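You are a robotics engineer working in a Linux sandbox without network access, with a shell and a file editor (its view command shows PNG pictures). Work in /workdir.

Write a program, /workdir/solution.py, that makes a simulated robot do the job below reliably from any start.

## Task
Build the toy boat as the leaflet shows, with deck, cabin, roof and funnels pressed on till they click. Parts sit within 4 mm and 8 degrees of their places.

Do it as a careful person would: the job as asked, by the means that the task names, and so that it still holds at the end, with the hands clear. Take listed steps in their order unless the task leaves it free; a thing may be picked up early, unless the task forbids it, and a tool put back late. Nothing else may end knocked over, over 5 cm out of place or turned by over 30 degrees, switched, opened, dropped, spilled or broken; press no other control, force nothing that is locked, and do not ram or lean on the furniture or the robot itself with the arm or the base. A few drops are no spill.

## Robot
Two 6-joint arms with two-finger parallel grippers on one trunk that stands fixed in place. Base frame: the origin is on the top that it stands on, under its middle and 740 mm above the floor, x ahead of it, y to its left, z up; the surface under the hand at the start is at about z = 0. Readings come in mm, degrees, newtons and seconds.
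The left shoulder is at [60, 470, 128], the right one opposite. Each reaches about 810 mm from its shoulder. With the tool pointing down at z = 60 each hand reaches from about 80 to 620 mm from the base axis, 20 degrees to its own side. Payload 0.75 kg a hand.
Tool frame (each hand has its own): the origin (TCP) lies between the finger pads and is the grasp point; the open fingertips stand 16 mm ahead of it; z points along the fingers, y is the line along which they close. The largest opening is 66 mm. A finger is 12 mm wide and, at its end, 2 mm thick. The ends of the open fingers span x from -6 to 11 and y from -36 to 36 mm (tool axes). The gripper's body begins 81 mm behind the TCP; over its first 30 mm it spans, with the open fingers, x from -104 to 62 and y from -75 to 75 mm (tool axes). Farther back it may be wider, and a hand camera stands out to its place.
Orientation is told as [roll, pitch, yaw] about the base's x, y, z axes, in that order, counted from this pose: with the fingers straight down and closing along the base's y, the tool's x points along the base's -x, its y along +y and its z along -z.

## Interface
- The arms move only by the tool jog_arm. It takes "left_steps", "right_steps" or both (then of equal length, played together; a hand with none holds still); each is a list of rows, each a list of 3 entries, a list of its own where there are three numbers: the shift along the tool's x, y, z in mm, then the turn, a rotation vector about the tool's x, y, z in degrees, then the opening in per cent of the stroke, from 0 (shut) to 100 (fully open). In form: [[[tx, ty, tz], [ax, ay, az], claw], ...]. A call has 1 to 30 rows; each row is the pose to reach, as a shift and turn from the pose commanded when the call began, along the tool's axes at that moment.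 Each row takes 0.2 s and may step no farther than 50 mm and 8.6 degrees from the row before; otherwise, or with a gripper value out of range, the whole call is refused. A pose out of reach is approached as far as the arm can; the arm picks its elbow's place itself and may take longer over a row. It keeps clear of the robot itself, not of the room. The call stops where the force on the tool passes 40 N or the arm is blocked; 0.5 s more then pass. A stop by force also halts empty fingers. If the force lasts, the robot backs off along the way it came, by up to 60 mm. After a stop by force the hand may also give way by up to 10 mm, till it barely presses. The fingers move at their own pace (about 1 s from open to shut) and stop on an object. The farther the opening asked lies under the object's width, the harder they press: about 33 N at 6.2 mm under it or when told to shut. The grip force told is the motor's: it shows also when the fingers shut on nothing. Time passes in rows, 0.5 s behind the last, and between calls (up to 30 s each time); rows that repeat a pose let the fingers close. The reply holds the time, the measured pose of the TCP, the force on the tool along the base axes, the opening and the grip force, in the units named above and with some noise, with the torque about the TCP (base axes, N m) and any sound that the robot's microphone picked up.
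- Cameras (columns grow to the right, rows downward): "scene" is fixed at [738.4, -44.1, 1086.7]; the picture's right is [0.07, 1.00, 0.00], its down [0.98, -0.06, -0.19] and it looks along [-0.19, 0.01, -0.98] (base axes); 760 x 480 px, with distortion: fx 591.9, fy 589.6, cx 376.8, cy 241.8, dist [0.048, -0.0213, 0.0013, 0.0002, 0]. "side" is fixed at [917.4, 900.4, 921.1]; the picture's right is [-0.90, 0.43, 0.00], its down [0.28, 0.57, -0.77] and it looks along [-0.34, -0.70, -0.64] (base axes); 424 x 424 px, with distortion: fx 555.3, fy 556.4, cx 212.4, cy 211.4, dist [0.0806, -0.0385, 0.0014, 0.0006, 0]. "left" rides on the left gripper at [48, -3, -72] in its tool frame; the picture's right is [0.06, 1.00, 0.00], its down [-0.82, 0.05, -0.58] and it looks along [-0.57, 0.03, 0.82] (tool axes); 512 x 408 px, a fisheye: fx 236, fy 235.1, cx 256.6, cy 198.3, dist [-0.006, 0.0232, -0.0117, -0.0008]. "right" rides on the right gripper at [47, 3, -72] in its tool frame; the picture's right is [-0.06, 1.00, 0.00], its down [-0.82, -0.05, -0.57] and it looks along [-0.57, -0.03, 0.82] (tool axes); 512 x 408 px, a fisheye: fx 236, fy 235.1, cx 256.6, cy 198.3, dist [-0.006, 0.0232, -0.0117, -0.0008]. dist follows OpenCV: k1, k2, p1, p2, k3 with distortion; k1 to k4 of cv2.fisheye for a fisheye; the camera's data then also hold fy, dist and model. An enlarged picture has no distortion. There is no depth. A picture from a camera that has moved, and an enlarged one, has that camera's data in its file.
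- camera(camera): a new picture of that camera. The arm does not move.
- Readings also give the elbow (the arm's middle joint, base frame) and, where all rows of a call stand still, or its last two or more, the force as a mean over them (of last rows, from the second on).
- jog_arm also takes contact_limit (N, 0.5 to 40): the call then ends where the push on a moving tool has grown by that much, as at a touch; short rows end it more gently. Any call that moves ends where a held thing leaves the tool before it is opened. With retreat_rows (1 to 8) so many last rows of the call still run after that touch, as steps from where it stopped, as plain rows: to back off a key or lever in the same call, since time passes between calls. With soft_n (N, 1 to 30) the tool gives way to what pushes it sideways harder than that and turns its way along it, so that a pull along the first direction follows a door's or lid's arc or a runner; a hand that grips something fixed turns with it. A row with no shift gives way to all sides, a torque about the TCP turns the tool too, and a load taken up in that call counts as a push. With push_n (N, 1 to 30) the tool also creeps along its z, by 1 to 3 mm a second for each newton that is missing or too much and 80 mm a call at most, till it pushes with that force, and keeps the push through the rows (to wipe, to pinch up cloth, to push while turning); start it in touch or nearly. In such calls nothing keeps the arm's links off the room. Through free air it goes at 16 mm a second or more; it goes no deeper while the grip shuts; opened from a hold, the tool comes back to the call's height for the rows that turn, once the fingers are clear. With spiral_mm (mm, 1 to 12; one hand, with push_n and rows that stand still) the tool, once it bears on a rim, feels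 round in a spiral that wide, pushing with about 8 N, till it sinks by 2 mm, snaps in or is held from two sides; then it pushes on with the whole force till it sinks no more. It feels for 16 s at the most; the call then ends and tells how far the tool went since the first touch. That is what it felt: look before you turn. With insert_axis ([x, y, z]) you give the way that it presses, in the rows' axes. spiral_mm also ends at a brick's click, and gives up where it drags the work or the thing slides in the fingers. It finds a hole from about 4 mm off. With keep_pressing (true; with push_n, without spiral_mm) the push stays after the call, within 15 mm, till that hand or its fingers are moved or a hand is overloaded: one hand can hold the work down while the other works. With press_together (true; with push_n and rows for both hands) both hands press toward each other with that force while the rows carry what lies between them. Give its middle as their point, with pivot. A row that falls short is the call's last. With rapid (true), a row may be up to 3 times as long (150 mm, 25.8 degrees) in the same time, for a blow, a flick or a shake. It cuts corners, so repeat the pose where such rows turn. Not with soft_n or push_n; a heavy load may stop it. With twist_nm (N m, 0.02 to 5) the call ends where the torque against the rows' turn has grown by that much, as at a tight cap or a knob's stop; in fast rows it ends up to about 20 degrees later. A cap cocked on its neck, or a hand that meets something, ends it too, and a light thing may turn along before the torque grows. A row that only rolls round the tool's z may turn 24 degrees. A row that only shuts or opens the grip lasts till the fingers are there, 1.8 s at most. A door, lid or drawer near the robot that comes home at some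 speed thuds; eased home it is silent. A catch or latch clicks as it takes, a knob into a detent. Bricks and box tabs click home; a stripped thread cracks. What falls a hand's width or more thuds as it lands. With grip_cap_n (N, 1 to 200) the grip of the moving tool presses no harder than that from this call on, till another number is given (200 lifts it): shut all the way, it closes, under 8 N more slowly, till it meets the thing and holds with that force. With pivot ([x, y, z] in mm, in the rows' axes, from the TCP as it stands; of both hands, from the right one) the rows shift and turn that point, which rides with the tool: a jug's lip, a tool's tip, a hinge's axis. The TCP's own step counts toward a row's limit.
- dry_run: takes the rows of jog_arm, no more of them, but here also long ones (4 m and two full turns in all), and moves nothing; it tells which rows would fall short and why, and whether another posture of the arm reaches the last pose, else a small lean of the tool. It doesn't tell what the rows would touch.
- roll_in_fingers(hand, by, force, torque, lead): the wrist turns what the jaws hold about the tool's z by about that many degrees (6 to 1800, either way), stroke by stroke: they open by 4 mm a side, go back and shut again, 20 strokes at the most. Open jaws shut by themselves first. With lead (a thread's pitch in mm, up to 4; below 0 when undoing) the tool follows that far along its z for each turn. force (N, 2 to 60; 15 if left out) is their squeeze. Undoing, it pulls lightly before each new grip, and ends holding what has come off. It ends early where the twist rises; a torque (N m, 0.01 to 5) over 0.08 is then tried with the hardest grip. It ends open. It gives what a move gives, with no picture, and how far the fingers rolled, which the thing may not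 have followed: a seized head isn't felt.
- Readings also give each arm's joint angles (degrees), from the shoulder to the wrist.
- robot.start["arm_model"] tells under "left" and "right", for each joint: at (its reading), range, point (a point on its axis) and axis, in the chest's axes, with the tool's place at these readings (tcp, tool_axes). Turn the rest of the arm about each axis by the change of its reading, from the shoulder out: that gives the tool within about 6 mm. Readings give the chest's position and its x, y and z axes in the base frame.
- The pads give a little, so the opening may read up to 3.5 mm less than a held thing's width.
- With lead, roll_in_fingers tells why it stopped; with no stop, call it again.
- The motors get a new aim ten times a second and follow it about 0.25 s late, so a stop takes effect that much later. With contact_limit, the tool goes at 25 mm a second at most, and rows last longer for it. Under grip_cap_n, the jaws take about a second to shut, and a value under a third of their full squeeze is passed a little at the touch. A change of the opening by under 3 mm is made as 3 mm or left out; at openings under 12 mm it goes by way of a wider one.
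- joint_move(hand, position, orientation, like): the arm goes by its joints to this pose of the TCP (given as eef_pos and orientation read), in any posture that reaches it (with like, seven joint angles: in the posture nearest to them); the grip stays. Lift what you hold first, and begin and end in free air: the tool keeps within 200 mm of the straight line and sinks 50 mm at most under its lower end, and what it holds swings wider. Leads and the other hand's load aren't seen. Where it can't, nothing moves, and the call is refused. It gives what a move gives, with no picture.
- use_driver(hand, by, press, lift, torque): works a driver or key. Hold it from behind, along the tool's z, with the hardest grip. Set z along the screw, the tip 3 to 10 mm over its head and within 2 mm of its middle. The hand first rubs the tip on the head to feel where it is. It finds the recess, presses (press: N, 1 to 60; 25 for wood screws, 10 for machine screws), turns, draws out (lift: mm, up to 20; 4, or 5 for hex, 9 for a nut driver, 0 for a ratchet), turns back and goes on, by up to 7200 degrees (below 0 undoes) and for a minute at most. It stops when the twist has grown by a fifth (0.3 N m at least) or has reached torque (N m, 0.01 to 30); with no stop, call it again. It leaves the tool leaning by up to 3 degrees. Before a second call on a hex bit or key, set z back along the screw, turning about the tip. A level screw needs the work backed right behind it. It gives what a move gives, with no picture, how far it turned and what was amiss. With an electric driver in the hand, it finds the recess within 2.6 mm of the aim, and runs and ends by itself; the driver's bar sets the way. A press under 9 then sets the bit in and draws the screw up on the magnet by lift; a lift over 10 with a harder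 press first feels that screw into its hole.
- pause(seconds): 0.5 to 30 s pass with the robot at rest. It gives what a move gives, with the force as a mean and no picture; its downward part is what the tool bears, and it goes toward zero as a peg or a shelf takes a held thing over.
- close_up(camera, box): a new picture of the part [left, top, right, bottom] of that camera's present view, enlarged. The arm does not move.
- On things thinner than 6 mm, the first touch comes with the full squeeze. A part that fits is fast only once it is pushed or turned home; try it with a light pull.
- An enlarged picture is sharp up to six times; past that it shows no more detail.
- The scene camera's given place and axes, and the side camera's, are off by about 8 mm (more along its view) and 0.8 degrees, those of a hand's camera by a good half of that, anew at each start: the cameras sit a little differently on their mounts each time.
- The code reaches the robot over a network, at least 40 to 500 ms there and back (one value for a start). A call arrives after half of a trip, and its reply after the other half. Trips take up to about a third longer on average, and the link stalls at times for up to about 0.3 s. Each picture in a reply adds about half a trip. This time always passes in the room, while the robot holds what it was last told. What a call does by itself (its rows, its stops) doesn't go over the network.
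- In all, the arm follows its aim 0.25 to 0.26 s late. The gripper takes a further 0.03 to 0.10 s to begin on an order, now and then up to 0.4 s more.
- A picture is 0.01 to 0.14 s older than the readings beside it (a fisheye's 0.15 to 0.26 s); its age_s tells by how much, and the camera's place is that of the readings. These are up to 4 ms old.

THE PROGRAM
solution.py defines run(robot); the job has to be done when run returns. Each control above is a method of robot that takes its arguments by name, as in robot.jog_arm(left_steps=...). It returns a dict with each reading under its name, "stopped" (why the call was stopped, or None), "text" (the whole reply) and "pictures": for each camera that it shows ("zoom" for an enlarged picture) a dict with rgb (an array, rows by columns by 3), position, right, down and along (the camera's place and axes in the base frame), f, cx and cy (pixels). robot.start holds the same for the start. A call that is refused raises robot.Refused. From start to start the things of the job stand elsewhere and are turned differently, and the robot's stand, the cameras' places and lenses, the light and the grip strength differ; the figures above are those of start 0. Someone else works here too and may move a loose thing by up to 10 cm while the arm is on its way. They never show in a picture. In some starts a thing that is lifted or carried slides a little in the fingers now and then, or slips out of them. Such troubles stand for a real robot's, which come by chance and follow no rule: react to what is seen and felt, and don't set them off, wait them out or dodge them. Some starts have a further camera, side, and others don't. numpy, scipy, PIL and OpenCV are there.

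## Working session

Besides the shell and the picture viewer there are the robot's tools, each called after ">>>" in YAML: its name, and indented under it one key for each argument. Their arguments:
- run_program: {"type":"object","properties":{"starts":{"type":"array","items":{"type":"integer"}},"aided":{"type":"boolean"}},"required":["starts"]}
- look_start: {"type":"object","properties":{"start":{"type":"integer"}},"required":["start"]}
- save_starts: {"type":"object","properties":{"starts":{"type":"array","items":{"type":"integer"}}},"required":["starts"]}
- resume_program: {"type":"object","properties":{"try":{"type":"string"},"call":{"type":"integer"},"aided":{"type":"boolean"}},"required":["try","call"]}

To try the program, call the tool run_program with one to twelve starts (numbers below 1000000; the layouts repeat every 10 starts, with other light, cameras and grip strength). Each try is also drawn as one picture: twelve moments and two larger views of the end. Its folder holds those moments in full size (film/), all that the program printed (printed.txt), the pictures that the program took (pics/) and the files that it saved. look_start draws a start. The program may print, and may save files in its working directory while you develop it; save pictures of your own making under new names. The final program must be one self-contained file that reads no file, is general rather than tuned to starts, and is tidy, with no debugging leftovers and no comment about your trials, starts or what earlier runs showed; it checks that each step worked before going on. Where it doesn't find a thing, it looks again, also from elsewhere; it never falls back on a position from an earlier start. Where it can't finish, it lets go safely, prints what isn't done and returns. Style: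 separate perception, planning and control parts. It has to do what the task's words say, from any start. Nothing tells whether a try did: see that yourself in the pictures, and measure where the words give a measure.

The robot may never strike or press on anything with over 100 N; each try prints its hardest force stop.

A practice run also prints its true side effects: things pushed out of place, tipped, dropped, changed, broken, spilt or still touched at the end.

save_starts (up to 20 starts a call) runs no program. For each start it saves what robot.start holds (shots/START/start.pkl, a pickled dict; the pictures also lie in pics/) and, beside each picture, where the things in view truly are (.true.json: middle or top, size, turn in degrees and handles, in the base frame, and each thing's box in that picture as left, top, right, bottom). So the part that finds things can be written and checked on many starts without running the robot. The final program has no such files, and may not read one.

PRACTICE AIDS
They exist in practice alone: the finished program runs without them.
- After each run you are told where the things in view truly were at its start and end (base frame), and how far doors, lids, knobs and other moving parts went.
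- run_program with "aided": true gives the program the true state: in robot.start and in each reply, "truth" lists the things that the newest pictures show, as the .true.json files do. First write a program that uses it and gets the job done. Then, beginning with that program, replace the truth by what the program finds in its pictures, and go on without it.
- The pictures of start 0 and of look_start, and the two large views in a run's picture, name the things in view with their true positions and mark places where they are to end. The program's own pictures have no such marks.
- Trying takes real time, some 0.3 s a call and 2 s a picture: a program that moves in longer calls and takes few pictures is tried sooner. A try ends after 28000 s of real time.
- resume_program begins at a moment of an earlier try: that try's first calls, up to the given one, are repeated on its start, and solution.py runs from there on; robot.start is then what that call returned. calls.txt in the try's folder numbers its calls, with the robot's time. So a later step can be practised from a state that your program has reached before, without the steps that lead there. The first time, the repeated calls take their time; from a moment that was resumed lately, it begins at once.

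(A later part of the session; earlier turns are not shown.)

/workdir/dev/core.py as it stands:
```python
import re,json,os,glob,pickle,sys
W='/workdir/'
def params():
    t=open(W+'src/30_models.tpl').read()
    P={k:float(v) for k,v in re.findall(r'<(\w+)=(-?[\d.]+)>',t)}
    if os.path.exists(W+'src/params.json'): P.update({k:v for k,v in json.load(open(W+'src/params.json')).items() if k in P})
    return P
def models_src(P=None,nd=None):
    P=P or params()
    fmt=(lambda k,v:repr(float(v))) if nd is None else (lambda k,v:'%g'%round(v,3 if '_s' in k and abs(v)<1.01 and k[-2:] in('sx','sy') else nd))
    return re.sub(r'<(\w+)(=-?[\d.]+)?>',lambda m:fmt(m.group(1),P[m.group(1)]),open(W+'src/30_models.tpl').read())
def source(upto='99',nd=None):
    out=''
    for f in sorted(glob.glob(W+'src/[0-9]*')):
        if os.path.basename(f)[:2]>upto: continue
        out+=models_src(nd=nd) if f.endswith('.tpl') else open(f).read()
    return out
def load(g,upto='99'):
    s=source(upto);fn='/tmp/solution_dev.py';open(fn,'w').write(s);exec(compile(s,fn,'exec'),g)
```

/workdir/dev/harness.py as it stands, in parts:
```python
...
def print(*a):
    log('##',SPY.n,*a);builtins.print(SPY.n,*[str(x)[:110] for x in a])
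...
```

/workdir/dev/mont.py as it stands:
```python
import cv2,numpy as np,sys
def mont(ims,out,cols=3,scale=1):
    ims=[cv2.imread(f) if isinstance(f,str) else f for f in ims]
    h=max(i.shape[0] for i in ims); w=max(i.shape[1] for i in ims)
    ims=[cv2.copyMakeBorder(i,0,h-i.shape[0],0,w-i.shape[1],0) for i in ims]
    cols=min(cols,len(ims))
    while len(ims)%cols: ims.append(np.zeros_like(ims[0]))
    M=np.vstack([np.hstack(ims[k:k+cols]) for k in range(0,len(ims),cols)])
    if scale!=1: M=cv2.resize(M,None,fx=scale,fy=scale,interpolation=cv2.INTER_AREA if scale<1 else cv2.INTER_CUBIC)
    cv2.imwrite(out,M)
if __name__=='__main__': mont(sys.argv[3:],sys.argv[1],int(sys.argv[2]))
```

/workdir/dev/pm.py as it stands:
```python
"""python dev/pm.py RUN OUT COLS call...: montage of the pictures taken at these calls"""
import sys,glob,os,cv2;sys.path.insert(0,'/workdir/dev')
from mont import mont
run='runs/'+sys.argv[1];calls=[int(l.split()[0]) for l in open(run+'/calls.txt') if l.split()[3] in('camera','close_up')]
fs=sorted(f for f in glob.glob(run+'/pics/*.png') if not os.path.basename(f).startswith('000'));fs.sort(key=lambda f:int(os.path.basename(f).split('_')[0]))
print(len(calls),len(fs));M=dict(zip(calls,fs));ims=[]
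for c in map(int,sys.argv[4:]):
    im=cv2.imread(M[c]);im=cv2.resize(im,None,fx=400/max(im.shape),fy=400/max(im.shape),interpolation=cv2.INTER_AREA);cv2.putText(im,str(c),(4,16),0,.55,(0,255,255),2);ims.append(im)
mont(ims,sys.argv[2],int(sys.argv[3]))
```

>>> run_program:
  starts: [70,71,72,73,74,75,76,77,78,79]

```text
start 70: the program ran to its end; ended at 1110 s after 764 calls; force stops 0; side effects: none; picture: runs/038_start70/film.png
truly, at the start (base frame, mm): boat hull middle [494.0, -88.0, 20.0], turned 85.0 degrees; ballast weight middle [594.0, -323.0, 15.0], turned 175.0 degrees; ballast weight middle [598.0, -274.0, 15.0], turned 175.0 degrees; paddle wheel axle middle [477.0, -285.0, 31.0], turned 175.0 degrees; boat mast middle [412.0, 262.0, 51.0], turned 97.0 degrees; toy captain middle [467.0, 268.0, 25.0], turned 97.0 degrees; orange lifebuoy middle [530.0, 268.0, 9.0], turned 97.0 degrees; white lifebuoy middle [594.0, 275.0, 9.0], turned 97.0 degrees; boat deck middle [498.0, -394.0, 22.0], turned 175.0 degrees; boat cabin middle [599.0, 168.0, 24.0], turned 97.0 degrees; cabin roof middle [520.0, 159.0, 15.0], turned 97.0 degrees; boat funnel middle [429.0, 123.0, 22.0], turned 97.0 degrees; boat funnel middle [422.0, 180.0, 22.0], turned 97.0 degrees; boat leaflet middle [196.0, 156.0, 133.0], turned 87.0 degrees; cabin parts tray middle [510.0, 203.0, 9.0], turned 97.0 degrees; small red t-shirt middle [204.0, -254.0, 11.0], its own corners (two of the hem, then the upper outer ends) [[95.0, -281.0, 12.0], [95.0, -207.0, 8.0], [174.0, -188.0, 9.0], [176.0, -319.0, 11.0]], the middle of its top edge [92.0, -259.0, 8.0], 27% lying open
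truly, at the end (base frame, mm): boat hull middle [392.0, -28.0, 20.0], turned 127.0 degrees; ballast weight middle [375.0, -4.0, 16.0], turned -53.0 degrees; ballast weight middle [433.0, -83.0, 16.0], turned 127.0 degrees; paddle wheel axle middle [413.0, -56.0, 29.0], turned -143.0 degrees; boat mast middle [348.0, 31.0, 92.0], turned 81.0 degrees; toy captain middle [368.0, 5.0, 66.0], turned 126.0 degrees; orange lifebuoy middle [441.0, -93.0, 50.0], turned 124.0 degrees; white lifebuoy middle [439.0, -93.0, 60.0], turned 127.0 degrees; boat deck middle [392.0, -28.0, 54.0], turned 126.0 degrees; boat cabin middle [404.0, -44.0, 65.0], turned 126.0 degrees; cabin roof middle [404.0, -44.0, 91.0], turned 126.0 degrees; boat funnel middle [392.0, -28.0, 108.0], turned 66.0 degrees; boat funnel middle [416.0, -61.0, 108.0], turned 50.0 degrees; deck parts tray middle [507.0, -342.0, 7.0], turned 85.0 degrees; small red t-shirt middle [204.0, -254.0, 11.0], its own corners (two of the hem, then the upper outer ends) [[95.0, -281.0, 12.0], [95.0, -207.0, 8.0], [174.0, -188.0, 9.0], [176.0, -319.0, 11.0]], the middle of its top edge [92.0, -259.0, 8.0], 27% lying open; cabin parts tray middle [510.0, 203.0, 9.0], turned 97.0 degrees
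Trouble: no arm can take the aft weight to the boat where it stands
The boat is built.

start 71: the program ran to its end; ended at 1018 s after 616 calls; force stops 0; side effects: none; picture: runs/038_start71/film.png
truly, at the start (base frame, mm): boat hull middle [479.0, -74.0, 20.0], turned 115.0 degrees; ballast weight middle [602.0, -302.0, 15.0], turned -170.0 degrees; ballast weight middle [594.0, -252.0, 15.0], turned -170.0 degrees; paddle wheel axle middle [479.0, -294.0, 31.0], turned -170.0 degrees; boat mast middle [397.0, 260.0, 51.0], turned 95.0 degrees; toy captain middle [452.0, 265.0, 25.0], turned 95.0 degrees; orange lifebuoy middle [515.0, 262.0, 9.0], turned 95.0 degrees; white lifebuoy middle [579.0, 267.0, 9.0], turned 95.0 degrees; boat deck middle [527.0, -394.0, 22.0], turned -170.0 degrees; boat cabin middle [581.0, 160.0, 24.0], turned 95.0 degrees; cabin roof middle [501.0, 154.0, 15.0], turned 95.0 degrees; boat funnel middle [408.0, 121.0, 22.0], turned 95.0 degrees; boat funnel middle [404.0, 179.0, 22.0], turned 95.0 degrees; boat leaflet middle [193.0, 72.0, 133.0], turned 89.0 degrees; small red t-shirt middle [204.0, -254.0, 11.0], its own corners (two of the hem, then the upper outer ends) [[95.0, -281.0, 12.0], [95.0, -207.0, 8.0], [174.0, -188.0, 9.0], [176.0, -319.0, 11.0]], the middle of its top edge [92.0, -259.0, 8.0], 27% lying open; cabin parts tray middle [492.0, 198.0, 9.0], turned 95.0 degrees
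truly, at the end (base frame, mm): boat hull middle [398.0, -21.0, 20.0], turned 126.0 degrees; ballast weight middle [381.0, 3.0, 16.0], turned -54.0 degrees; ballast weight middle [438.0, -76.0, 16.0], turned 126.0 degrees; paddle wheel axle middle [418.0, -48.0, 29.0], turned -144.0 degrees; boat mast middle [354.0, 40.0, 92.0], turned 68.0 degrees; toy captain middle [374.0, 12.0, 66.0], turned 125.0 degrees; orange lifebuoy middle [447.0, -86.0, 50.0], turned 36.0 degrees; white lifebuoy middle [446.0, -86.0, 60.0], turned 46.0 degrees; boat deck middle [398.0, -21.0, 54.0], turned 126.0 degrees; boat cabin middle [410.0, -37.0, 65.0], turned 126.0 degrees; cabin roof middle [410.0, -37.0, 91.0], turned 126.0 degrees; boat funnel middle [398.0, -21.0, 108.0], turned 95.0 degrees; boat funnel middle [421.0, -53.0, 108.0], turned -159.0 degrees; deck parts tray middle [523.0, -342.0, 7.0], turned 100.0 degrees; small red t-shirt middle [204.0, -254.0, 11.0], its own corners (two of the hem, then the upper outer ends) [[95.0, -281.0, 12.0], [95.0, -207.0, 8.0], [174.0, -188.0, 9.0], [176.0, -319.0, 11.0]], the middle of its top edge [92.0, -259.0, 8.0], 27% lying open; cabin parts tray middle [492.0, 198.0, 9.0], turned 95.0 degrees
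Trouble: the orange buoy is not where it was
The boat is built.

start 72: the program ran to its end; ended at 1269 s after 428 calls; force stops 0; side effects: none; picture: runs/038_start72/film.png
truly, at the start (base frame, mm): boat hull middle [480.0, -78.0, 20.0], turned 77.0 degrees; ballast weight middle [605.0, -308.0, 15.0], turned 175.0 degrees; ballast weight middle [609.0, -258.0, 15.0], turned 175.0 degrees; paddle wheel axle middle [488.0, -268.0, 31.0], turned 175.0 degrees; boat mast middle [418.0, 259.0, 51.0], turned 88.0 degrees; toy captain middle [473.0, 257.0, 25.0], turned 88.0 degrees; orange lifebuoy middle [536.0, 248.0, 9.0], turned 88.0 degrees; white lifebuoy middle [600.0, 246.0, 9.0], turned 88.0 degrees; boat deck middle [508.0, -377.0, 22.0], turned 175.0 degrees; boat cabin middle [590.0, 139.0, 24.0], turned 88.0 degrees; cabin roof middle [510.0, 141.0, 15.0], turned 88.0 degrees; boat funnel middle [414.0, 119.0, 22.0], turned 88.0 degrees; boat funnel middle [416.0, 177.0, 22.0], turned 88.0 degrees; boat leaflet middle [193.0, 76.0, 133.0], turned 99.0 degrees; small red t-shirt middle [204.0, -254.0, 11.0], its own corners (two of the hem, then the upper outer ends) [[95.0, -281.0, 12.0], [95.0, -207.0, 8.0], [174.0, -188.0, 9.0], [176.0, -319.0, 11.0]], the middle of its top edge [92.0, -259.0, 8.0], 27% lying open; deck parts tray middle [518.0, -326.0, 7.0], turned 85.0 degrees
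truly, at the end (base frame, mm): boat hull middle [398.0, -27.0, 20.0], turned 127.0 degrees; ballast weight middle [381.0, -4.0, 16.0], turned -54.0 degrees; ballast weight middle [438.0, -82.0, 16.0], turned 126.0 degrees; paddle wheel axle middle [418.0, -55.0, 29.0], turned -143.0 degrees; boat mast middle [418.0, 259.0, 51.0], turned 88.0 degrees; toy captain middle [473.0, 257.0, 25.0], turned 88.0 degrees; orange lifebuoy middle [352.0, -258.0, 5.0], turned 74.0 degrees; white lifebuoy middle [381.0, -157.0, 5.0], turned 13.0 degrees; boat deck middle [416.0, -55.0, 59.0], turned 123.0 degrees; boat cabin middle [590.0, 139.0, 24.0], turned 88.0 degrees; cabin roof middle [510.0, 141.0, 15.0], turned 88.0 degrees; boat funnel middle [414.0, 119.0, 22.0], turned 88.0 degrees; boat funnel middle [416.0, 177.0, 22.0], turned 88.0 degrees; deck parts tray middle [518.0, -326.0, 7.0], turned 85.0 degrees; small red t-shirt middle [204.0, -254.0, 11.0], its own corners (two of the hem, then the upper outer ends) [[95.0, -281.0, 12.0], [95.0, -207.0, 8.0], [174.0, -188.0, 9.0], [176.0, -319.0, 11.0]], the middle of its top edge [92.0, -259.0, 8.0], 27% lying open; cabin parts tray middle [506.0, 186.0, 9.0], turned 88.0 degrees
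Trouble: the right arm was stopped in row 10 (right hand): the held thing left the tool
Trouble: the hull is not to be found
Trouble: the hull is not to be found
Trouble: the hull is not to be found
Trouble: the hull is not to be found
Trouble: the hull is not to be found
Trouble: the hull is not to be found
Trouble: the hull is not to be found
Trouble: the hull is not to be found
Not on the boat: deck, cabin, roof, aft funnel, fore funnel, orange buoy, white buoy, captain, mast

start 73: the program ran to its end; ended at 955 s after 565 calls; force stops 0; side effects: none; picture: runs/038_start73/film.png
truly, at the start (base frame, mm): boat hull middle [481.0, -47.0, 20.0], turned 89.0 degrees; ballast weight middle [611.0, -302.0, 15.0], turned 174.0 degrees; ballast weight middle [617.0, -252.0, 15.0], turned 174.0 degrees; paddle wheel axle middle [495.0, -260.0, 31.0], turned 174.0 degrees; boat mast middle [429.0, 258.0, 51.0], turned 92.0 degrees; toy captain middle [484.0, 261.0, 25.0], turned 92.0 degrees; orange lifebuoy middle [547.0, 255.0, 9.0], turned 92.0 degrees; white lifebuoy middle [611.0, 258.0, 9.0], turned 92.0 degrees; boat deck middle [513.0, -369.0, 22.0], turned 174.0 degrees; boat cabin middle [609.0, 151.0, 24.0], turned 92.0 degrees; cabin roof middle [529.0, 147.0, 15.0], turned 92.0 degrees; boat funnel middle [435.0, 118.0, 22.0], turned 92.0 degrees; boat funnel middle [432.0, 176.0, 22.0], turned 92.0 degrees; boat leaflet middle [198.0, 119.0, 133.0], turned 89.0 degrees; small red t-shirt middle [204.0, -254.0, 11.0], its own corners (two of the hem, then the upper outer ends) [[95.0, -281.0, 12.0], [95.0, -207.0, 8.0], [174.0, -188.0, 9.0], [176.0, -319.0, 11.0]], the middle of its top edge [92.0, -259.0, 8.0], 27% lying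 open; deck parts tray middle [524.0, -318.0, 7.0], turned 84.0 degrees
truly, at the end (base frame, mm): boat hull middle [401.0, -32.0, 20.0], turned 125.0 degrees; ballast weight middle [384.0, -8.0, 16.0], turned -55.0 degrees; ballast weight middle [440.0, -88.0, 16.0], turned -56.0 degrees; paddle wheel axle middle [421.0, -61.0, 29.0], turned -145.0 degrees; boat mast middle [357.0, 30.0, 92.0], turned 66.0 degrees; toy captain middle [378.0, 1.0, 66.0], turned 125.0 degrees; orange lifebuoy middle [447.0, -97.0, 50.0], turned 156.0 degrees; white lifebuoy middle [448.0, -98.0, 60.0], turned 125.0 degrees; boat deck middle [401.0, -32.0, 54.0], turned 125.0 degrees; boat cabin middle [413.0, -49.0, 65.0], turned 125.0 degrees; cabin roof middle [413.0, -49.0, 91.0], turned 126.0 degrees; boat funnel middle [401.0, -32.0, 108.0], turned 81.0 degrees; boat funnel middle [424.0, -65.0, 108.0], turned 49.0 degrees; deck parts tray middle [524.0, -318.0, 7.0], turned 84.0 degrees; small red t-shirt middle [204.0, -254.0, 11.0], its own corners (two of the hem, then the upper outer ends) [[95.0, -281.0, 12.0], [95.0, -207.0, 8.0], [174.0, -188.0, 9.0], [176.0, -319.0, 11.0]], the middle of its top edge [92.0, -259.0, 8.0], 27% lying open; cabin parts tray middle [522.0, 192.0, 9.0], turned 92.0 degrees
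The boat is built.

start 74: the program ran to its end; ended at 1200 s after 562 calls; force stops 0; side effects: none; picture: runs/038_start74/film.png
truly, at the start (base frame, mm): boat hull middle [485.0, -66.0, 20.0], turned 123.0 degrees; ballast weight middle [600.0, -328.0, 15.0], turned 170.0 degrees; ballast weight middle [608.0, -279.0, 15.0], turned 170.0 degrees; paddle wheel axle middle [486.0, -280.0, 31.0], turned 170.0 degrees; boat mast middle [405.0, 258.0, 51.0], turned 91.0 degrees; toy captain middle [460.0, 258.0, 25.0], turned 91.0 degrees; orange lifebuoy middle [523.0, 251.0, 9.0], turned 91.0 degrees; white lifebuoy middle [587.0, 251.0, 9.0], turned 91.0 degrees; boat deck middle [498.0, -390.0, 22.0], turned 170.0 degrees; boat cabin middle [581.0, 144.0, 24.0], turned 91.0 degrees; cabin roof middle [501.0, 144.0, 15.0], turned 91.0 degrees; boat funnel middle [406.0, 118.0, 22.0], turned 91.0 degrees; boat funnel middle [406.0, 176.0, 22.0], turned 91.0 degrees; boat leaflet middle [198.0, 104.0, 133.0], turned 88.0 degrees; small red t-shirt middle [204.0, -254.0, 11.0], its own corners (two of the hem, then the upper outer ends) [[95.0, -281.0, 12.0], [95.0, -207.0, 8.0], [174.0, -188.0, 9.0], [176.0, -319.0, 11.0]], the middle of its top edge [92.0, -259.0, 8.0], 27% lying open; cabin parts tray middle [496.0, 189.0, 9.0], turned 91.0 degrees
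truly, at the end (base frame, mm): boat hull middle [383.0, -30.0, 20.0], turned 127.0 degrees; ballast weight middle [424.0, -84.0, 16.0], turned 127.0 degrees; ballast weight middle [366.0, -7.0, 16.0], turned -53.0 degrees; paddle wheel axle middle [404.0, -58.0, 29.0], turned -142.0 degrees; boat mast middle [337.0, 30.0, 92.0], turned 67.0 degrees; toy captain middle [358.0, 3.0, 66.0], turned 127.0 degrees; orange lifebuoy middle [433.0, -95.0, 50.0], turned 96.0 degrees; white lifebuoy middle [432.0, -94.0, 60.0], turned 97.0 degrees; boat deck middle [383.0, -30.0, 54.0], turned 127.0 degrees; boat cabin middle [395.0, -46.0, 65.0], turned 127.0 degrees; cabin roof middle [395.0, -46.0, 91.0], turned 127.0 degrees; boat funnel middle [383.0, -30.0, 108.0], turned 82.0 degrees; boat funnel middle [407.0, -62.0, 108.0], turned 51.0 degrees; deck parts tray middle [512.0, -340.0, 7.0], turned 80.0 degrees; small red t-shirt middle [204.0, -254.0, 11.0], its own corners (two of the hem, then the upper outer ends) [[95.0, -281.0, 12.0], [95.0, -207.0, 8.0], [174.0, -188.0, 9.0], [176.0, -319.0, 11.0]], the middle of its top edge [92.0, -259.0, 8.0], 27% lying open; cabin parts tray middle [496.0, 189.0, 9.0], turned 91.0 degrees
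The boat is built.

start 75: the program ran to its end; ended at 1077 s after 635 calls; force stops 0; side effects: none; picture: runs/038_start75/film.png
truly, at the start (base frame, mm): boat hull middle [445.0, -101.0, 20.0], turned 111.0 degrees; ballast weight middle [598.0, -337.0, 15.0], turned 174.0 degrees; ballast weight middle [603.0, -288.0, 15.0], turned 174.0 degrees; paddle wheel axle middle [482.0, -296.0, 31.0], turned 174.0 degrees; boat mast middle [414.0, 257.0, 51.0], turned 91.0 degrees; toy captain middle [469.0, 258.0, 25.0], turned 91.0 degrees; orange lifebuoy middle [532.0, 252.0, 9.0], turned 91.0 degrees; white lifebuoy middle [596.0, 253.0, 9.0], turned 91.0 degrees; boat deck middle [500.0, -405.0, 22.0], turned 174.0 degrees; boat cabin middle [591.0, 146.0, 24.0], turned 91.0 degrees; cabin roof middle [511.0, 144.0, 15.0], turned 91.0 degrees; boat funnel middle [416.0, 117.0, 22.0], turned 91.0 degrees; boat funnel middle [415.0, 175.0, 22.0], turned 91.0 degrees; boat leaflet middle [188.0, 75.0, 133.0], turned 92.0 degrees; cabin parts tray middle [505.0, 189.0, 9.0], turned 91.0 degrees; small red t-shirt middle [204.0, -254.0, 11.0], its own corners (two of the hem, then the upper outer ends) [[95.0, -281.0, 12.0], [95.0, -207.0, 8.0], [174.0, -188.0, 9.0], [176.0, -319.0, 11.0]], the middle of its top edge [92.0, -259.0, 8.0], 27% lying open
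truly, at the end (base frame, mm): boat hull middle [393.0, -24.0, 20.0], turned 126.0 degrees; ballast weight middle [377.0, 0.0, 16.0], turned -53.0 degrees; ballast weight middle [434.0, -79.0, 16.0], turned 127.0 degrees; paddle wheel axle middle [414.0, -53.0, 29.0], turned -144.0 degrees; boat mast middle [349.0, 36.0, 92.0], turned 66.0 degrees; toy captain middle [369.0, 9.0, 66.0], turned 126.0 degrees; orange lifebuoy middle [442.0, -88.0, 50.0], turned 18.0 degrees; white lifebuoy middle [442.0, -88.0, 60.0], turned 18.0 degrees; boat deck middle [393.0, -24.0, 54.0], turned 126.0 degrees; boat cabin middle [405.0, -41.0, 65.0], turned 126.0 degrees; cabin roof middle [405.0, -41.0, 91.0], turned 126.0 degrees; boat funnel middle [417.0, -57.0, 108.0], turned 111.0 degrees; boat funnel middle [393.0, -24.0, 108.0], turned 5.0 degrees; deck parts tray middle [511.0, -354.0, 7.0], turned 84.0 degrees; small red t-shirt middle [204.0, -254.0, 11.0], its own corners (two of the hem, then the upper outer ends) [[95.0, -281.0, 12.0], [95.0, -207.0, 8.0], [174.0, -188.0, 9.0], [176.0, -319.0, 11.0]], the middle of its top edge [92.0, -259.0, 8.0], 27% lying open; cabin parts tray middle [505.0, 189.0, 9.0], turned 91.0 degrees
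The boat is built.

start 76: the program ran to its end; ended at 927 s after 575 calls; force stops 0; side effects: none; picture: runs/038_start76/film.png
truly, at the start (base frame, mm): boat hull middle [463.0, -84.0, 20.0], turned 120.0 degrees; ballast weight middle [596.0, -336.0, 15.0], turned 172.0 degrees; ballast weight middle [603.0, -286.0, 15.0], turned 172.0 degrees; paddle wheel axle middle [481.0, -291.0, 31.0], turned 172.0 degrees; boat mast middle [424.0, 268.0, 51.0], turned 94.0 degrees; toy captain middle [478.0, 272.0, 25.0], turned 94.0 degrees; orange lifebuoy middle [542.0, 268.0, 9.0], turned 94.0 degrees; white lifebuoy middle [606.0, 272.0, 9.0], turned 94.0 degrees; boat deck middle [496.0, -401.0, 22.0], turned 172.0 degrees; boat cabin middle [606.0, 165.0, 24.0], turned 94.0 degrees; cabin roof middle [526.0, 160.0, 15.0], turned 94.0 degrees; boat funnel middle [433.0, 129.0, 22.0], turned 94.0 degrees; boat funnel middle [429.0, 187.0, 22.0], turned 94.0 degrees; boat leaflet middle [190.0, 73.0, 133.0], turned 83.0 degrees; small red t-shirt middle [204.0, -254.0, 11.0], its own corners (two of the hem, then the upper outer ends) [[95.0, -281.0, 12.0], [95.0, -207.0, 8.0], [174.0, -188.0, 9.0], [176.0, -319.0, 11.0]], the middle of its top edge [92.0, -259.0, 8.0], 27% lying open; cabin parts tray middle [518.0, 204.0, 9.0], turned 94.0 degrees
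truly, at the end (base frame, mm): boat hull middle [396.0, -25.0, 20.0], turned 127.0 degrees; ballast weight middle [379.0, -1.0, 16.0], turned -54.0 degrees; ballast weight middle [438.0, -80.0, 16.0], turned 126.0 degrees; paddle wheel axle middle [419.0, -54.0, 29.0], turned -143.0 degrees; boat mast middle [351.0, 34.0, 92.0], turned 67.0 degrees; toy captain middle [372.0, 7.0, 66.0], turned 127.0 degrees; orange lifebuoy middle [447.0, -88.0, 50.0], turned 55.0 degrees; white lifebuoy middle [446.0, -88.0, 60.0], turned 5.0 degrees; boat deck middle [396.0, -25.0, 54.0], turned 127.0 degrees; boat cabin middle [409.0, -41.0, 65.0], turned 128.0 degrees; cabin roof middle [409.0, -41.0, 91.0], turned 127.0 degrees; boat funnel middle [421.0, -57.0, 108.0], turned 112.0 degrees; boat funnel middle [397.0, -25.0, 108.0], turned 36.0 degrees; deck parts tray middle [508.0, -350.0, 7.0], turned 82.0 degrees; small red t-shirt middle [204.0, -254.0, 11.0], its own corners (two of the hem, then the upper outer ends) [[95.0, -281.0, 12.0], [95.0, -207.0, 8.0], [174.0, -188.0, 9.0], [176.0, -319.0, 11.0]], the middle of its top edge [92.0, -259.0, 8.0], 27% lying open; cabin parts tray middle [518.0, 204.0, 9.0], turned 94.0 degrees
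Trouble: the cabin is not where it was
The boat is built.

start 77: the program ran to its end; ended at 995 s after 638 calls; force stops 0; side effects: none; picture: runs/038_start77/film.png
truly, at the start (base frame, mm): boat hull middle [477.0, -72.0, 20.0], turned 101.0 degrees; ballast weight middle [600.0, -336.0, 15.0], turned 176.0 degrees; ballast weight middle [604.0, -286.0, 15.0], turned 176.0 degrees; paddle wheel axle middle [483.0, -298.0, 31.0], turned 176.0 degrees; boat mast middle [409.0, 257.0, 51.0], turned 92.0 degrees; toy captain middle [464.0, 259.0, 25.0], turned 92.0 degrees; orange lifebuoy middle [527.0, 253.0, 9.0], turned 92.0 degrees; white lifebuoy middle [591.0, 256.0, 9.0], turned 92.0 degrees; boat deck middle [504.0, -407.0, 22.0], turned 176.0 degrees; boat cabin middle [588.0, 149.0, 24.0], turned 92.0 degrees; cabin roof middle [508.0, 146.0, 15.0], turned 92.0 degrees; boat funnel middle [414.0, 117.0, 22.0], turned 92.0 degrees; boat funnel middle [412.0, 175.0, 22.0], turned 92.0 degrees; boat leaflet middle [186.0, 145.0, 133.0], turned 81.0 degrees; cabin parts tray middle [502.0, 190.0, 9.0], turned 92.0 degrees; small red t-shirt middle [204.0, -254.0, 11.0], its own corners (two of the hem, then the upper outer ends) [[95.0, -281.0, 12.0], [95.0, -207.0, 8.0], [174.0, -188.0, 9.0], [176.0, -319.0, 11.0]], the middle of its top edge [92.0, -259.0, 8.0], 27% lying open
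truly, at the end (base frame, mm): boat hull middle [399.0, -31.0, 20.0], turned 126.0 degrees; ballast weight middle [382.0, -7.0, 16.0], turned -53.0 degrees; ballast weight middle [440.0, -86.0, 16.0], turned -53.0 degrees; paddle wheel axle middle [421.0, -59.0, 29.0], turned -144.0 degrees; boat mast middle [354.0, 29.0, 92.0], turned 67.0 degrees; toy captain middle [375.0, 2.0, 66.0], turned 127.0 degrees; orange lifebuoy middle [449.0, -94.0, 50.0], turned -154.0 degrees; white lifebuoy middle [447.0, -95.0, 60.0], turned 83.0 degrees; boat deck middle [399.0, -31.0, 54.0], turned 127.0 degrees; boat cabin middle [411.0, -47.0, 65.0], turned 127.0 degrees; cabin roof middle [411.0, -47.0, 91.0], turned 126.0 degrees; boat funnel middle [399.0, -31.0, 108.0], turned 96.0 degrees; boat funnel middle [423.0, -63.0, 108.0], turned -143.0 degrees; deck parts tray middle [513.0, -355.0, 7.0], turned 86.0 degrees; small red t-shirt middle [204.0, -254.0, 11.0], its own corners (two of the hem, then the upper outer ends) [[95.0, -281.0, 12.0], [95.0, -207.0, 8.0], [174.0, -188.0, 9.0], [176.0, -319.0, 11.0]], the middle of its top edge [92.0, -259.0, 8.0], 27% lying open; cabin parts tray middle [501.0, 190.0, 9.0], turned 92.0 degrees
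The boat is built.

start 78: the program ran to its end; ended at 1134 s after 563 calls; force stops 0; side effects: none; picture: runs/038_start78/film.png
truly, at the start (base frame, mm): boat hull middle [459.0, -77.0, 20.0], turned 87.0 degrees; ballast weight middle [584.0, -327.0, 15.0], turned 168.0 degrees; ballast weight middle [594.0, -278.0, 15.0], turned 168.0 degrees; paddle wheel axle middle [472.0, -275.0, 31.0], turned 168.0 degrees; boat mast middle [421.0, 266.0, 51.0], turned 86.0 degrees; toy captain middle [476.0, 262.0, 25.0], turned 86.0 degrees; orange lifebuoy middle [538.0, 250.0, 9.0], turned 86.0 degrees; white lifebuoy middle [602.0, 246.0, 9.0], turned 86.0 degrees; boat deck middle [480.0, -386.0, 22.0], turned 168.0 degrees; boat cabin middle [588.0, 139.0, 24.0], turned 86.0 degrees; cabin roof middle [508.0, 145.0, 15.0], turned 86.0 degrees; boat funnel middle [411.0, 126.0, 22.0], turned 86.0 degrees; boat funnel middle [415.0, 184.0, 22.0], turned 86.0 degrees; boat leaflet middle [178.0, 130.0, 133.0], turned 86.0 degrees; small red t-shirt middle [204.0, -254.0, 11.0], its own corners (two of the hem, then the upper outer ends) [[95.0, -281.0, 12.0], [95.0, -207.0, 8.0], [174.0, -188.0, 9.0], [176.0, -319.0, 11.0]], the middle of its top edge [92.0, -259.0, 8.0], 27% lying open; cabin parts tray middle [506.0, 190.0, 9.0], turned 86.0 degrees
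truly, at the end (base frame, mm): boat hull middle [408.0, -23.0, 20.0], turned 124.0 degrees; ballast weight middle [391.0, 1.0, 16.0], turned -56.0 degrees; ballast weight middle [445.0, -80.0, 16.0], turned 124.0 degrees; paddle wheel axle middle [428.0, -51.0, 29.0], turned -147.0 degrees; boat mast middle [366.0, 39.0, 92.0], turned 65.0 degrees; toy captain middle [385.0, 11.0, 66.0], turned 124.0 degrees; orange lifebuoy middle [452.0, -90.0, 50.0], turned 171.0 degrees; white lifebuoy middle [453.0, -90.0, 60.0], turned -174.0 degrees; boat deck middle [408.0, -23.0, 54.0], turned 124.0 degrees; boat cabin middle [419.0, -40.0, 65.0], turned 124.0 degrees; cabin roof middle [419.0, -40.0, 91.0], turned 125.0 degrees; boat funnel middle [430.0, -56.0, 108.0], turned 111.0 degrees; boat funnel middle [407.0, -23.0, 108.0], turned 35.0 degrees; deck parts tray middle [496.0, -336.0, 7.0], turned 78.0 degrees; small red t-shirt middle [204.0, -254.0, 11.0], its own corners (two of the hem, then the upper outer ends) [[95.0, -281.0, 12.0], [95.0, -207.0, 8.0], [174.0, -188.0, 9.0], [176.0, -319.0, 11.0]], the middle of its top edge [92.0, -259.0, 8.0], 27% lying open; cabin parts tray middle [506.0, 190.0, 9.0], turned 86.0 degrees
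The boat is built.

start 79: the program ran to its end; ended at 1008 s after 608 calls; force stops 0; side effects: none; picture: runs/038_start79/film.png
truly, at the start (base frame, mm): boat hull middle [484.0, -39.0, 20.0], turned 85.0 degrees; ballast weight middle [612.0, -339.0, 15.0], turned 175.0 degrees; ballast weight middle [616.0, -289.0, 15.0], turned 175.0 degrees; paddle wheel axle middle [495.0, -300.0, 31.0], turned 175.0 degrees; boat mast middle [395.0, 268.0, 51.0], turned 94.0 degrees; toy captain middle [450.0, 271.0, 25.0], turned 94.0 degrees; orange lifebuoy middle [513.0, 267.0, 9.0], turned 94.0 degrees; white lifebuoy middle [577.0, 272.0, 9.0], turned 94.0 degrees; boat deck middle [516.0, -409.0, 22.0], turned 175.0 degrees; boat cabin middle [577.0, 164.0, 24.0], turned 94.0 degrees; cabin roof middle [497.0, 159.0, 15.0], turned 94.0 degrees; boat funnel middle [404.0, 128.0, 22.0], turned 94.0 degrees; boat funnel middle [400.0, 186.0, 22.0], turned 94.0 degrees; boat leaflet middle [196.0, 136.0, 133.0], turned 88.0 degrees; small red t-shirt middle [204.0, -254.0, 11.0], its own corners (two of the hem, then the upper outer ends) [[95.0, -281.0, 12.0], [95.0, -207.0, 8.0], [174.0, -188.0, 9.0], [176.0, -319.0, 11.0]], the middle of its top edge [92.0, -259.0, 8.0], 27% lying open; cabin parts tray middle [489.0, 204.0, 9.0], turned 94.0 degrees
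truly, at the end (base frame, mm): boat hull middle [389.0, -27.0, 20.0], turned 126.0 degrees; ballast weight middle [372.0, -3.0, 16.0], turned -53.0 degrees; ballast weight middle [429.0, -82.0, 16.0], turned 127.0 degrees; paddle wheel axle middle [410.0, -55.0, 29.0], turned -144.0 degrees; boat mast middle [344.0, 33.0, 92.0], turned 66.0 degrees; toy captain middle [365.0, 6.0, 66.0], turned 125.0 degrees; orange lifebuoy middle [437.0, -92.0, 50.0], turned 124.0 degrees; white lifebuoy middle [436.0, -92.0, 60.0], turned 139.0 degrees; boat deck middle [389.0, -27.0, 54.0], turned 126.0 degrees; boat cabin middle [400.0, -44.0, 65.0], turned 126.0 degrees; cabin roof middle [400.0, -44.0, 91.0], turned 126.0 degrees; boat funnel middle [389.0, -27.0, 108.0], turned 79.0 degrees; boat funnel middle [412.0, -60.0, 108.0], turned -160.0 degrees; deck parts tray middle [525.0, -358.0, 7.0], turned 85.0 degrees; small red t-shirt middle [204.0, -254.0, 11.0], its own corners (two of the hem, then the upper outer ends) [[95.0, -281.0, 12.0], [95.0, -207.0, 8.0], [174.0, -188.0, 9.0], [176.0, -319.0, 11.0]], the middle of its top edge [92.0, -259.0, 8.0], 27% lying open; cabin parts tray middle [489.0, 204.0, 9.0], turned 94.0 degrees
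The boat is built.
```

View /workdir/runs/038_start72/film.png

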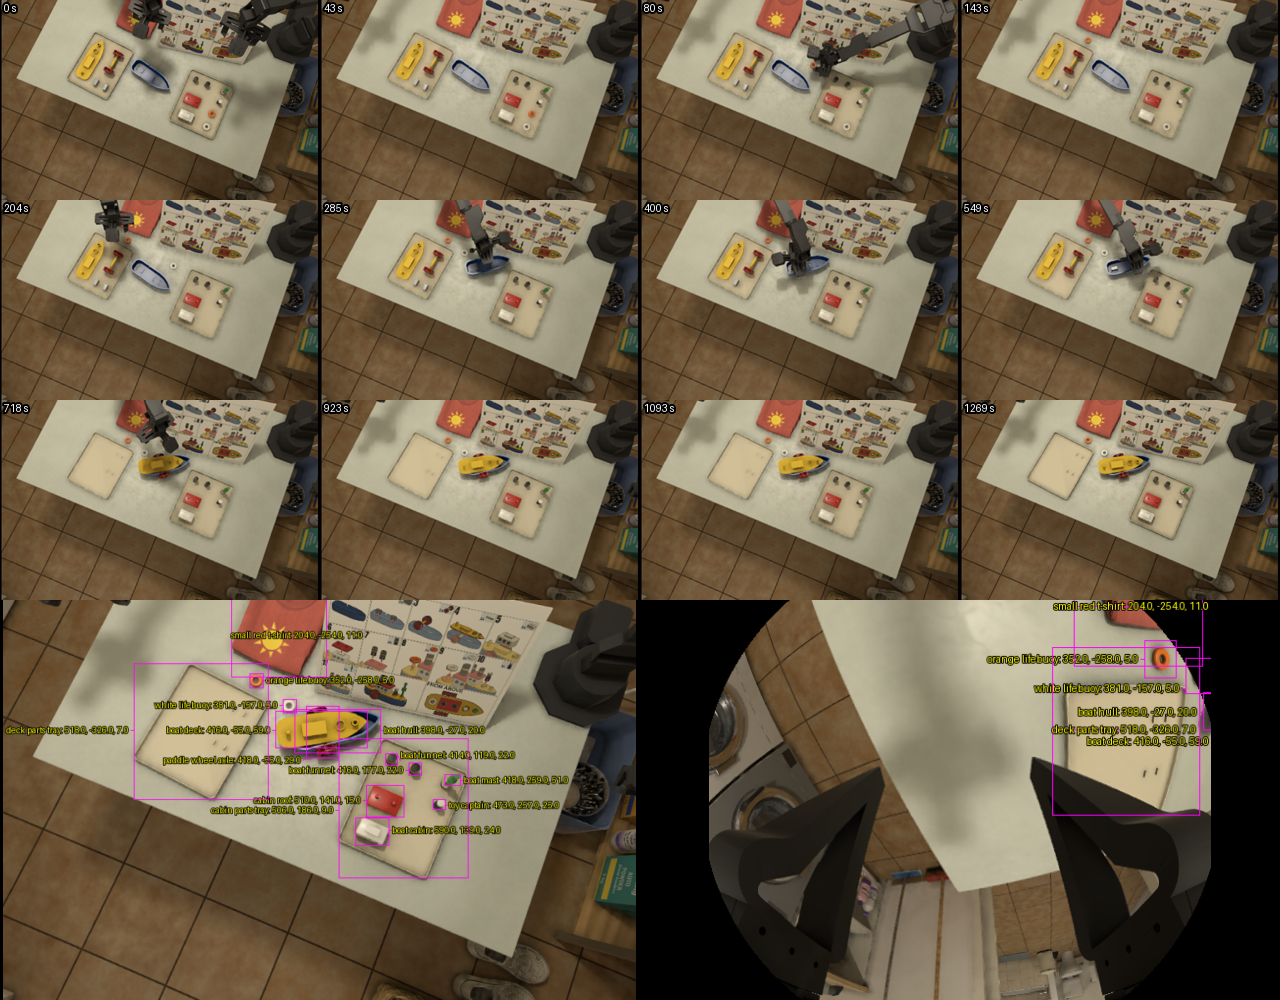

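```bash
cd /workdir; cat > dev/ver.py <<'E'
"""ends typed from the run reports: start: hull, w, w, axle, mast, captain, orange, white, deck, cabin, roof, funnel, funnel (x y z yaw each)"""
import sys,numpy as np
N='w w axle mast captain orange white deck cabin roof funnel funnel'.split()
SEAT={'w':[(-68,16),(30,16)],'axle':[(-35,29)],'deck':[(0,54)],'cabin':[(-20,64.5)],'roof':[(-20,90.5)],'funnel':[(-39,108),(-1,108)],'orange':[(-80,50)],'white':[(-80,60)],'captain':[(42,66)],'mast':[(76,92)]}
PER={'w':180,'axle':180,'deck':360,'cabin':180,'roof':180,'captain':360}
for l in sys.stdin:
    if not l.strip(): continue
    s,r=l.split(':');A=np.array([x.split() for x in r.split(',')],float);h=A[0];a=np.radians(h[3]);R=np.array([[np.cos(a),-np.sin(a)],[np.sin(a),np.cos(a)]]);E=[];Y=[]
    for n,t in zip(N,A[1:]):
        p=np.r_[(t[:2]-h[:2])@R,t[2]];E.append((min(np.linalg.norm(p-(x,0,z)) for x,z in SEAT[n]),n))
        if n in PER: Y.append((abs((t[3]-h[3]-90*(n=='axle')+PER[n]/2)%PER[n]-PER[n]/2),n))
    print(s,len(E),'worst %.1f mm (%s)'%max(E),'%.0f deg (%s)'%max(Y),'OK' if max(E)[0]<4 and max(Y)[0]<8 else 'BAD')
E
python dev/ver.py <<'E'
70: 392 -28 20 127,375 -4 16 -53,433 -83 16 127,413 -56 29 -143,348 31 92 81,368 5 66 126,441 -93 50 124,439 -93 60 127,392 -28 54 126,404 -44 65 126,404 -44 91 126,392 -28 108 66,416 -61 108 50
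71: 398 -21 20 126,381 3 16 -54,438 -76 16 126,418 -48 29 -144,354 40 92 68,374 12 66 125,447 -86 50 36,446 -86 60 46,398 -21 54 126,410 -37 65 126,410 -37 91 126,398 -21 108 95,421 -53 108 -159
73: 401 -32 20 125,384 -8 16 -55,440 -88 16 -56,421 -61 29 -145,357 30 92 66,378 1 66 125,447 -97 50 156,448 -98 60 125,401 -32 54 125,413 -49 65 125,413 -49 91 126,401 -32 108 81,424 -65 108 49
74: 383 -30 20 127,424 -84 16 127,366 -7 16 -53,404 -58 29 -142,337 30 92 67,358 3 66 127,433 -95 50 96,432 -94 60 97,383 -30 54 127,395 -46 65 127,395 -46 91 127,383 -30 108 82,407 -62 108 51
75: 393 -24 20 126,377 0 16 -53,434 -79 16 127,414 -53 29 -144,349 36 92 66,369 9 66 126,442 -88 50 18,442 -88 60 18,393 -24 54 126,405 -41 65 126,405 -41 91 126,417 -57 108 111,393 -24 108 5
76: 396 -25 20 127,379 -1 16 -54,438 -80 16 126,419 -54 29 -143,351 34 92 67,372 7 66 127,447 -88 50 55,446 -88 60 5,396 -25 54 127,409 -41 65 128,409 -41 91 127,421 -57 108 112,397 -25 108 36
77: 399 -31 20 126,382 -7 16 -53,440 -86 16 -53,421 -59 29 -144,354 29 92 67,375 2 66 127,449 -94 50 -154,447 -95 60 83,399 -31 54 127,411 -47 65 127,411 -47 91 126,399 -31 108 96,423 -63 108 -143
78: 408 -23 20 124,391 1 16 -56,445 -80 16 124,428 -51 29 -147,366 39 92 65,385 11 66 124,452 -90 50 171,453 -90 60 -174,408 -23 54 124,419 -40 65 124,419 -40 91 125,430 -56 108 111,407 -23 108 35
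79: 389 -27 20 126,372 -3 16 -53,429 -82 16 127,410 -55 29 -144,344 33 92 66,365 6 66 125,437 -92 50 124,436 -92 60 139,389 -27 54 126,400 -44 65 126,400 -44 91 126,389 -27 108 79,412 -60 108 -160
E
sed -n 255,330p runs/038_start72/calls.txt | awk '{printf "%s:%s:%s ",$1,$2,substr($4,1,5)}'
```

```text
70 12 worst 2.4 mm (mast) 1 deg (roof) OK
71 12 worst 2.0 mm (orange) 1 deg (captain) OK
73 12 worst 1.8 mm (captain) 1 deg (w) OK
74 12 worst 2.2 mm (orange) 1 deg (axle) OK
75 12 worst 2.1 mm (white) 1 deg (w) OK
76 12 worst 3.0 mm (orange) 1 deg (w) OK
77 12 worst 3.4 mm (orange) 1 deg (w) OK
78 12 worst 1.8 mm (funnel) 1 deg (roof) OK
79 12 worst 1.5 mm (mast) 1 deg (w) OK
255:569.3:close 256:570.1:close 257:571.5:close 258:577.1:jog_a 259:577.5:close 260:579.8:jog_a 261:580.2:close 262:582.8:jog_a 263:583.3:close 264:585.9:jog_a 265:589.1:jog_a 266:590.3:jog_a 267:591.7:jog_a 268:593.9:jog_a 269:598.4:jog_a 270:598.9:camer 271:602.3:jog_a 272:602.9:close 273:608.8:jog_a 274:612.2:jog_a 275:614.1:jog_a 276:616.3:jog_a 277:616.8:camer 278:618.8:jog_a 279:620.3:jog_a 280:622.5:jog_a 281:623.0:close 282:625.6:jog_a 283:629.2:jog_a 284:632.8:jog_a 285:633.3:close 286:634.0:close 287:635.3:close 288:640.2:jog_a 289:640.7:close 290:642.8:jog_a 291:643.2:close 292:645.5:jog_a 293:646.0:close 294:648.7:jog_a 295:650.2:jog_a 296:651.4:jog_a 297:653.0:jog_a 298:655.3:jog_a 299:658.6:jog_a 300:661.9:jog_a 301:663.9:jog_a 302:667.6:jog_a 303:671.2:jog_a 304:672.4:joint 305:672.9:close 306:673.6:close 307:674.6:close 308:675.9:close 309:681.4:close 310:682.6:close 311:688.4:close 312:689.8:close 313:696.1:close 314:696.8:close 315:701.8:close 316:702.9:close 317:708.1:close 318:709.1:close 319:715.1:jog_a 320:718.4:jog_a 321:718.9:close 322:719.6:close 323:738.3:jog_a 324:741.4:jog_a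 325:745.0:jog_a 326:748.4:jog_a 327:748.9:close 328:749.6:close 329:768.9:jog_a 330:772.2:jog_a 
```

```bash
cd /workdir && grep -lE "left the tool|has slipped" runs/*/printed.txt | wc -l; ls -d runs/0{1[7-9],2,3}* | wc -l; for f in $(grep -lE "left the tool|has slipped" runs/0{1[7-9],2,3}*/printed.txt); do d=$(dirname $f); if [ -f $d/log.txt ]; then awk -v d=$d '/^-- take/{t=$0} /^##.*(left the tool|has slipped)/{print d, substr(t,9,40), "|", $2, $9,$10}' $d/log.txt; else echo $d clean; fi; done; cat dev/x_drop.py dev/res.py
```

```text
10
101
runs/030_start41 263 deck [ 526.1 -396.2    4.5] right t0 | 274 in row
runs/031_start43 283 deck [ 514.1 -369.1    3.4] right t- | 293 in row
runs/031_start54 186 fore weight [ 607.7 -324.9    4. ] r | 198 in row
runs/032_start46 165 aft weight [ 594.8 -333.8    4. ] ri | 178  
runs/032_start46 284 fore weight [ 601.  -287.4    4. ] r | 298  
runs/032_start46 356 axle [ 479.2 -292.6   29.2] right t9 | 372  
runs/032_start46 423 deck [ 490.8 -404.   -10.1] right t- | 439  
runs/032_start46 484 cabin [606.2 162.4   1.1] left t37 h | 498  
runs/032_start46 548 roof [525.8 156.4   4. ] left t34 h- | 562  
runs/032_start46 666 aft funnel [433.1 126.    4. ] left  | 680  
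runs/032_start46 740 fore funnel [430.4 183.8   4. ] left | 755  
runs/032_start46 819 orange buoy [ 377.9 -172.5    1.1] r | 833  
runs/032_start46 890 white buoy [ 332.8 -269.6    0. ] ri | 906  
runs/032_start46 946 captain [480.3 268.9   3.6] left t24 | 960  
runs/032_start46 1062 mast [424.6 265.7   3.9] left t9 h- | 1078  
runs/032_start46 1087 fallen mast [445.8 207.   12.8] lef | 1438 in row
runs/032_start47 137 aft weight [ 601.8 -336.4    4. ] ri | 151  
runs/032_start47 217 fore weight [ 606.4 -285.1    4. ] r | 232  
runs/032_start47 428 aft funnel [413.8 176.5   4. ] left  | 441  
runs/032_start47 505 fore funnel [415.2 118.7   4.1] left | 519  
runs/032_start47 678 captain [464.1 260.5   4. ] left t24 | 692  
runs/032_start47 782 mast [408.6 257.7   4. ] left t9 h-2 | 797  
runs/032_start50 139 aft weight [ 602.2 -271.     4. ] ri | 151 in row
runs/032_start50 210 fore weight [ 598.9 -321.5    4. ] r | 224  
runs/032_start50 311 deck [ 500.6 -393.6    3.8] right t0 | 323 in row
runs/032_start50 428 aft funnel [434.  123.6   4. ] left  | 443  
runs/032_start50 536 fore funnel [427.4 181.1   4. ] left | 550  
runs/032_start50 689 captain [474.  268.7   3.9] left t30 | 704  
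runs/032_start50 802 mast [419.1 262.8   3.8] left t9 h-2 | 817  
runs/032_start52 141 aft weight [ 607.1 -301.7    4. ] ri | 155  
runs/032_start52 226 fore weight [ 609.6 -254.9    4. ] r | 243  
runs/032_start52 318 axle [ 486.3 -268.    29.5] right t1 | 331  
runs/032_start52 370 deck [ 506.7 -376.4    3.5] right t0 | 385  
runs/032_start52 425 cabin [587.3 137.5  -1.3] left t38 h | 440  
runs/032_start52 508 roof [507.5 139.2   4. ] left t35 h- | 523  
runs/032_start52 656 aft funnel [413.7 173.7   4. ] left  | 671  
runs/032_start52 719 fore funnel [412.6 115.8   4. ] left | 734  
runs/032_start52 834 orange buoy [ 345.1 -263.3    1. ] r | 847  
runs/032_start52 888 white buoy [ 366.2 -161.3    1.1] ri | 905  
runs/032_start52 945 captain [472.6 253.8   3.6] left t24 | 961  
runs/032_start52 1060 mast [417.2 256.4   3.4] left t9 h- | 1076  
runs/033_start55 clean
runs/033_start56 clean
runs/038_start72 clean
DROPPED=set()
@wrap(Hands,'seat')
def _(old,self,arm,stance):
    part=arm.held;key=int(abs(SPY.start['left_eef_pos'][1])*10);rng=np.random.default_rng(key+SPY.n);tipping=key%2
    if part.name in DROPPED or tipping and len(part.forms)==1: return old(self,arm,stance)
    DROPPED.add(part.name)
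    if tipping:
        goal=raised(arm.hand.pose,25);lean=np.arctan2(goal[:3,2]@np.cross(goal[:3,1],UP),-goal[2,2])
        opts=[goal@shift(*PINCH)@pose(turn(EY*a*DEG))@shift(*-PINCH) for a in(45,-45,35,-35)]
        goal=max(opts,key=lambda g:min(arm_margin(arm.linkage,g),15)+min(lean_of(g)/DEG,135));self.travel(arm,goal)
    else:
        goal=raised(part.target(),part.depth+25)@inverse(part.local)
        route=plan_route(arm.linkage,arm.hand.pose,goal,hand_solids(arm.width),Clutter(self.table.standing(part)))
        arm.follow(route[:rng.integers(2,6)])
    log('@@ drop',SPY.n,part.name,'tipping' if tipping else 'straight',part.pose[:3,3],'lean %.0f'%(lean_of(part.pose)/DEG))
    arm.grip(min(arm.width+10,66));arm.grip(0);raise Trouble('dropped')
"""python dev/res.py RUN CALL [x_file]: build a solution.py that goes on from a checkpoint"""
import sys;sys.path.insert(0,'/workdir/dev')
import core
s=core.source()+'\n\n'+open('/workdir/dev/harness.py').read()+'''
def tweak(J): pass
'''+''.join(open('/workdir/dev/'+f+'.py').read() for f in sys.argv[3:])+'''
def run(robot):
    begin(robot);J=restore('/workdir/runs/%s/cp_%s.pkl');Job.start_up=lambda s:None;tweak(J);J.build()
    print('left',[p.name for p in J.table.waiting()]);SPY.camera(camera='scene');print('t',SPY.t)
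'''%tuple(sys.argv[1:3])
open('/workdir/solution.py','w').write(s);compile(s,'solution.py','exec')
```

```bash
cd /workdir && python dev/pm.py 038_start72 /tmp/a.jpg 4 305 306 307 308 309 310 321 322
```

```text
172 172
```

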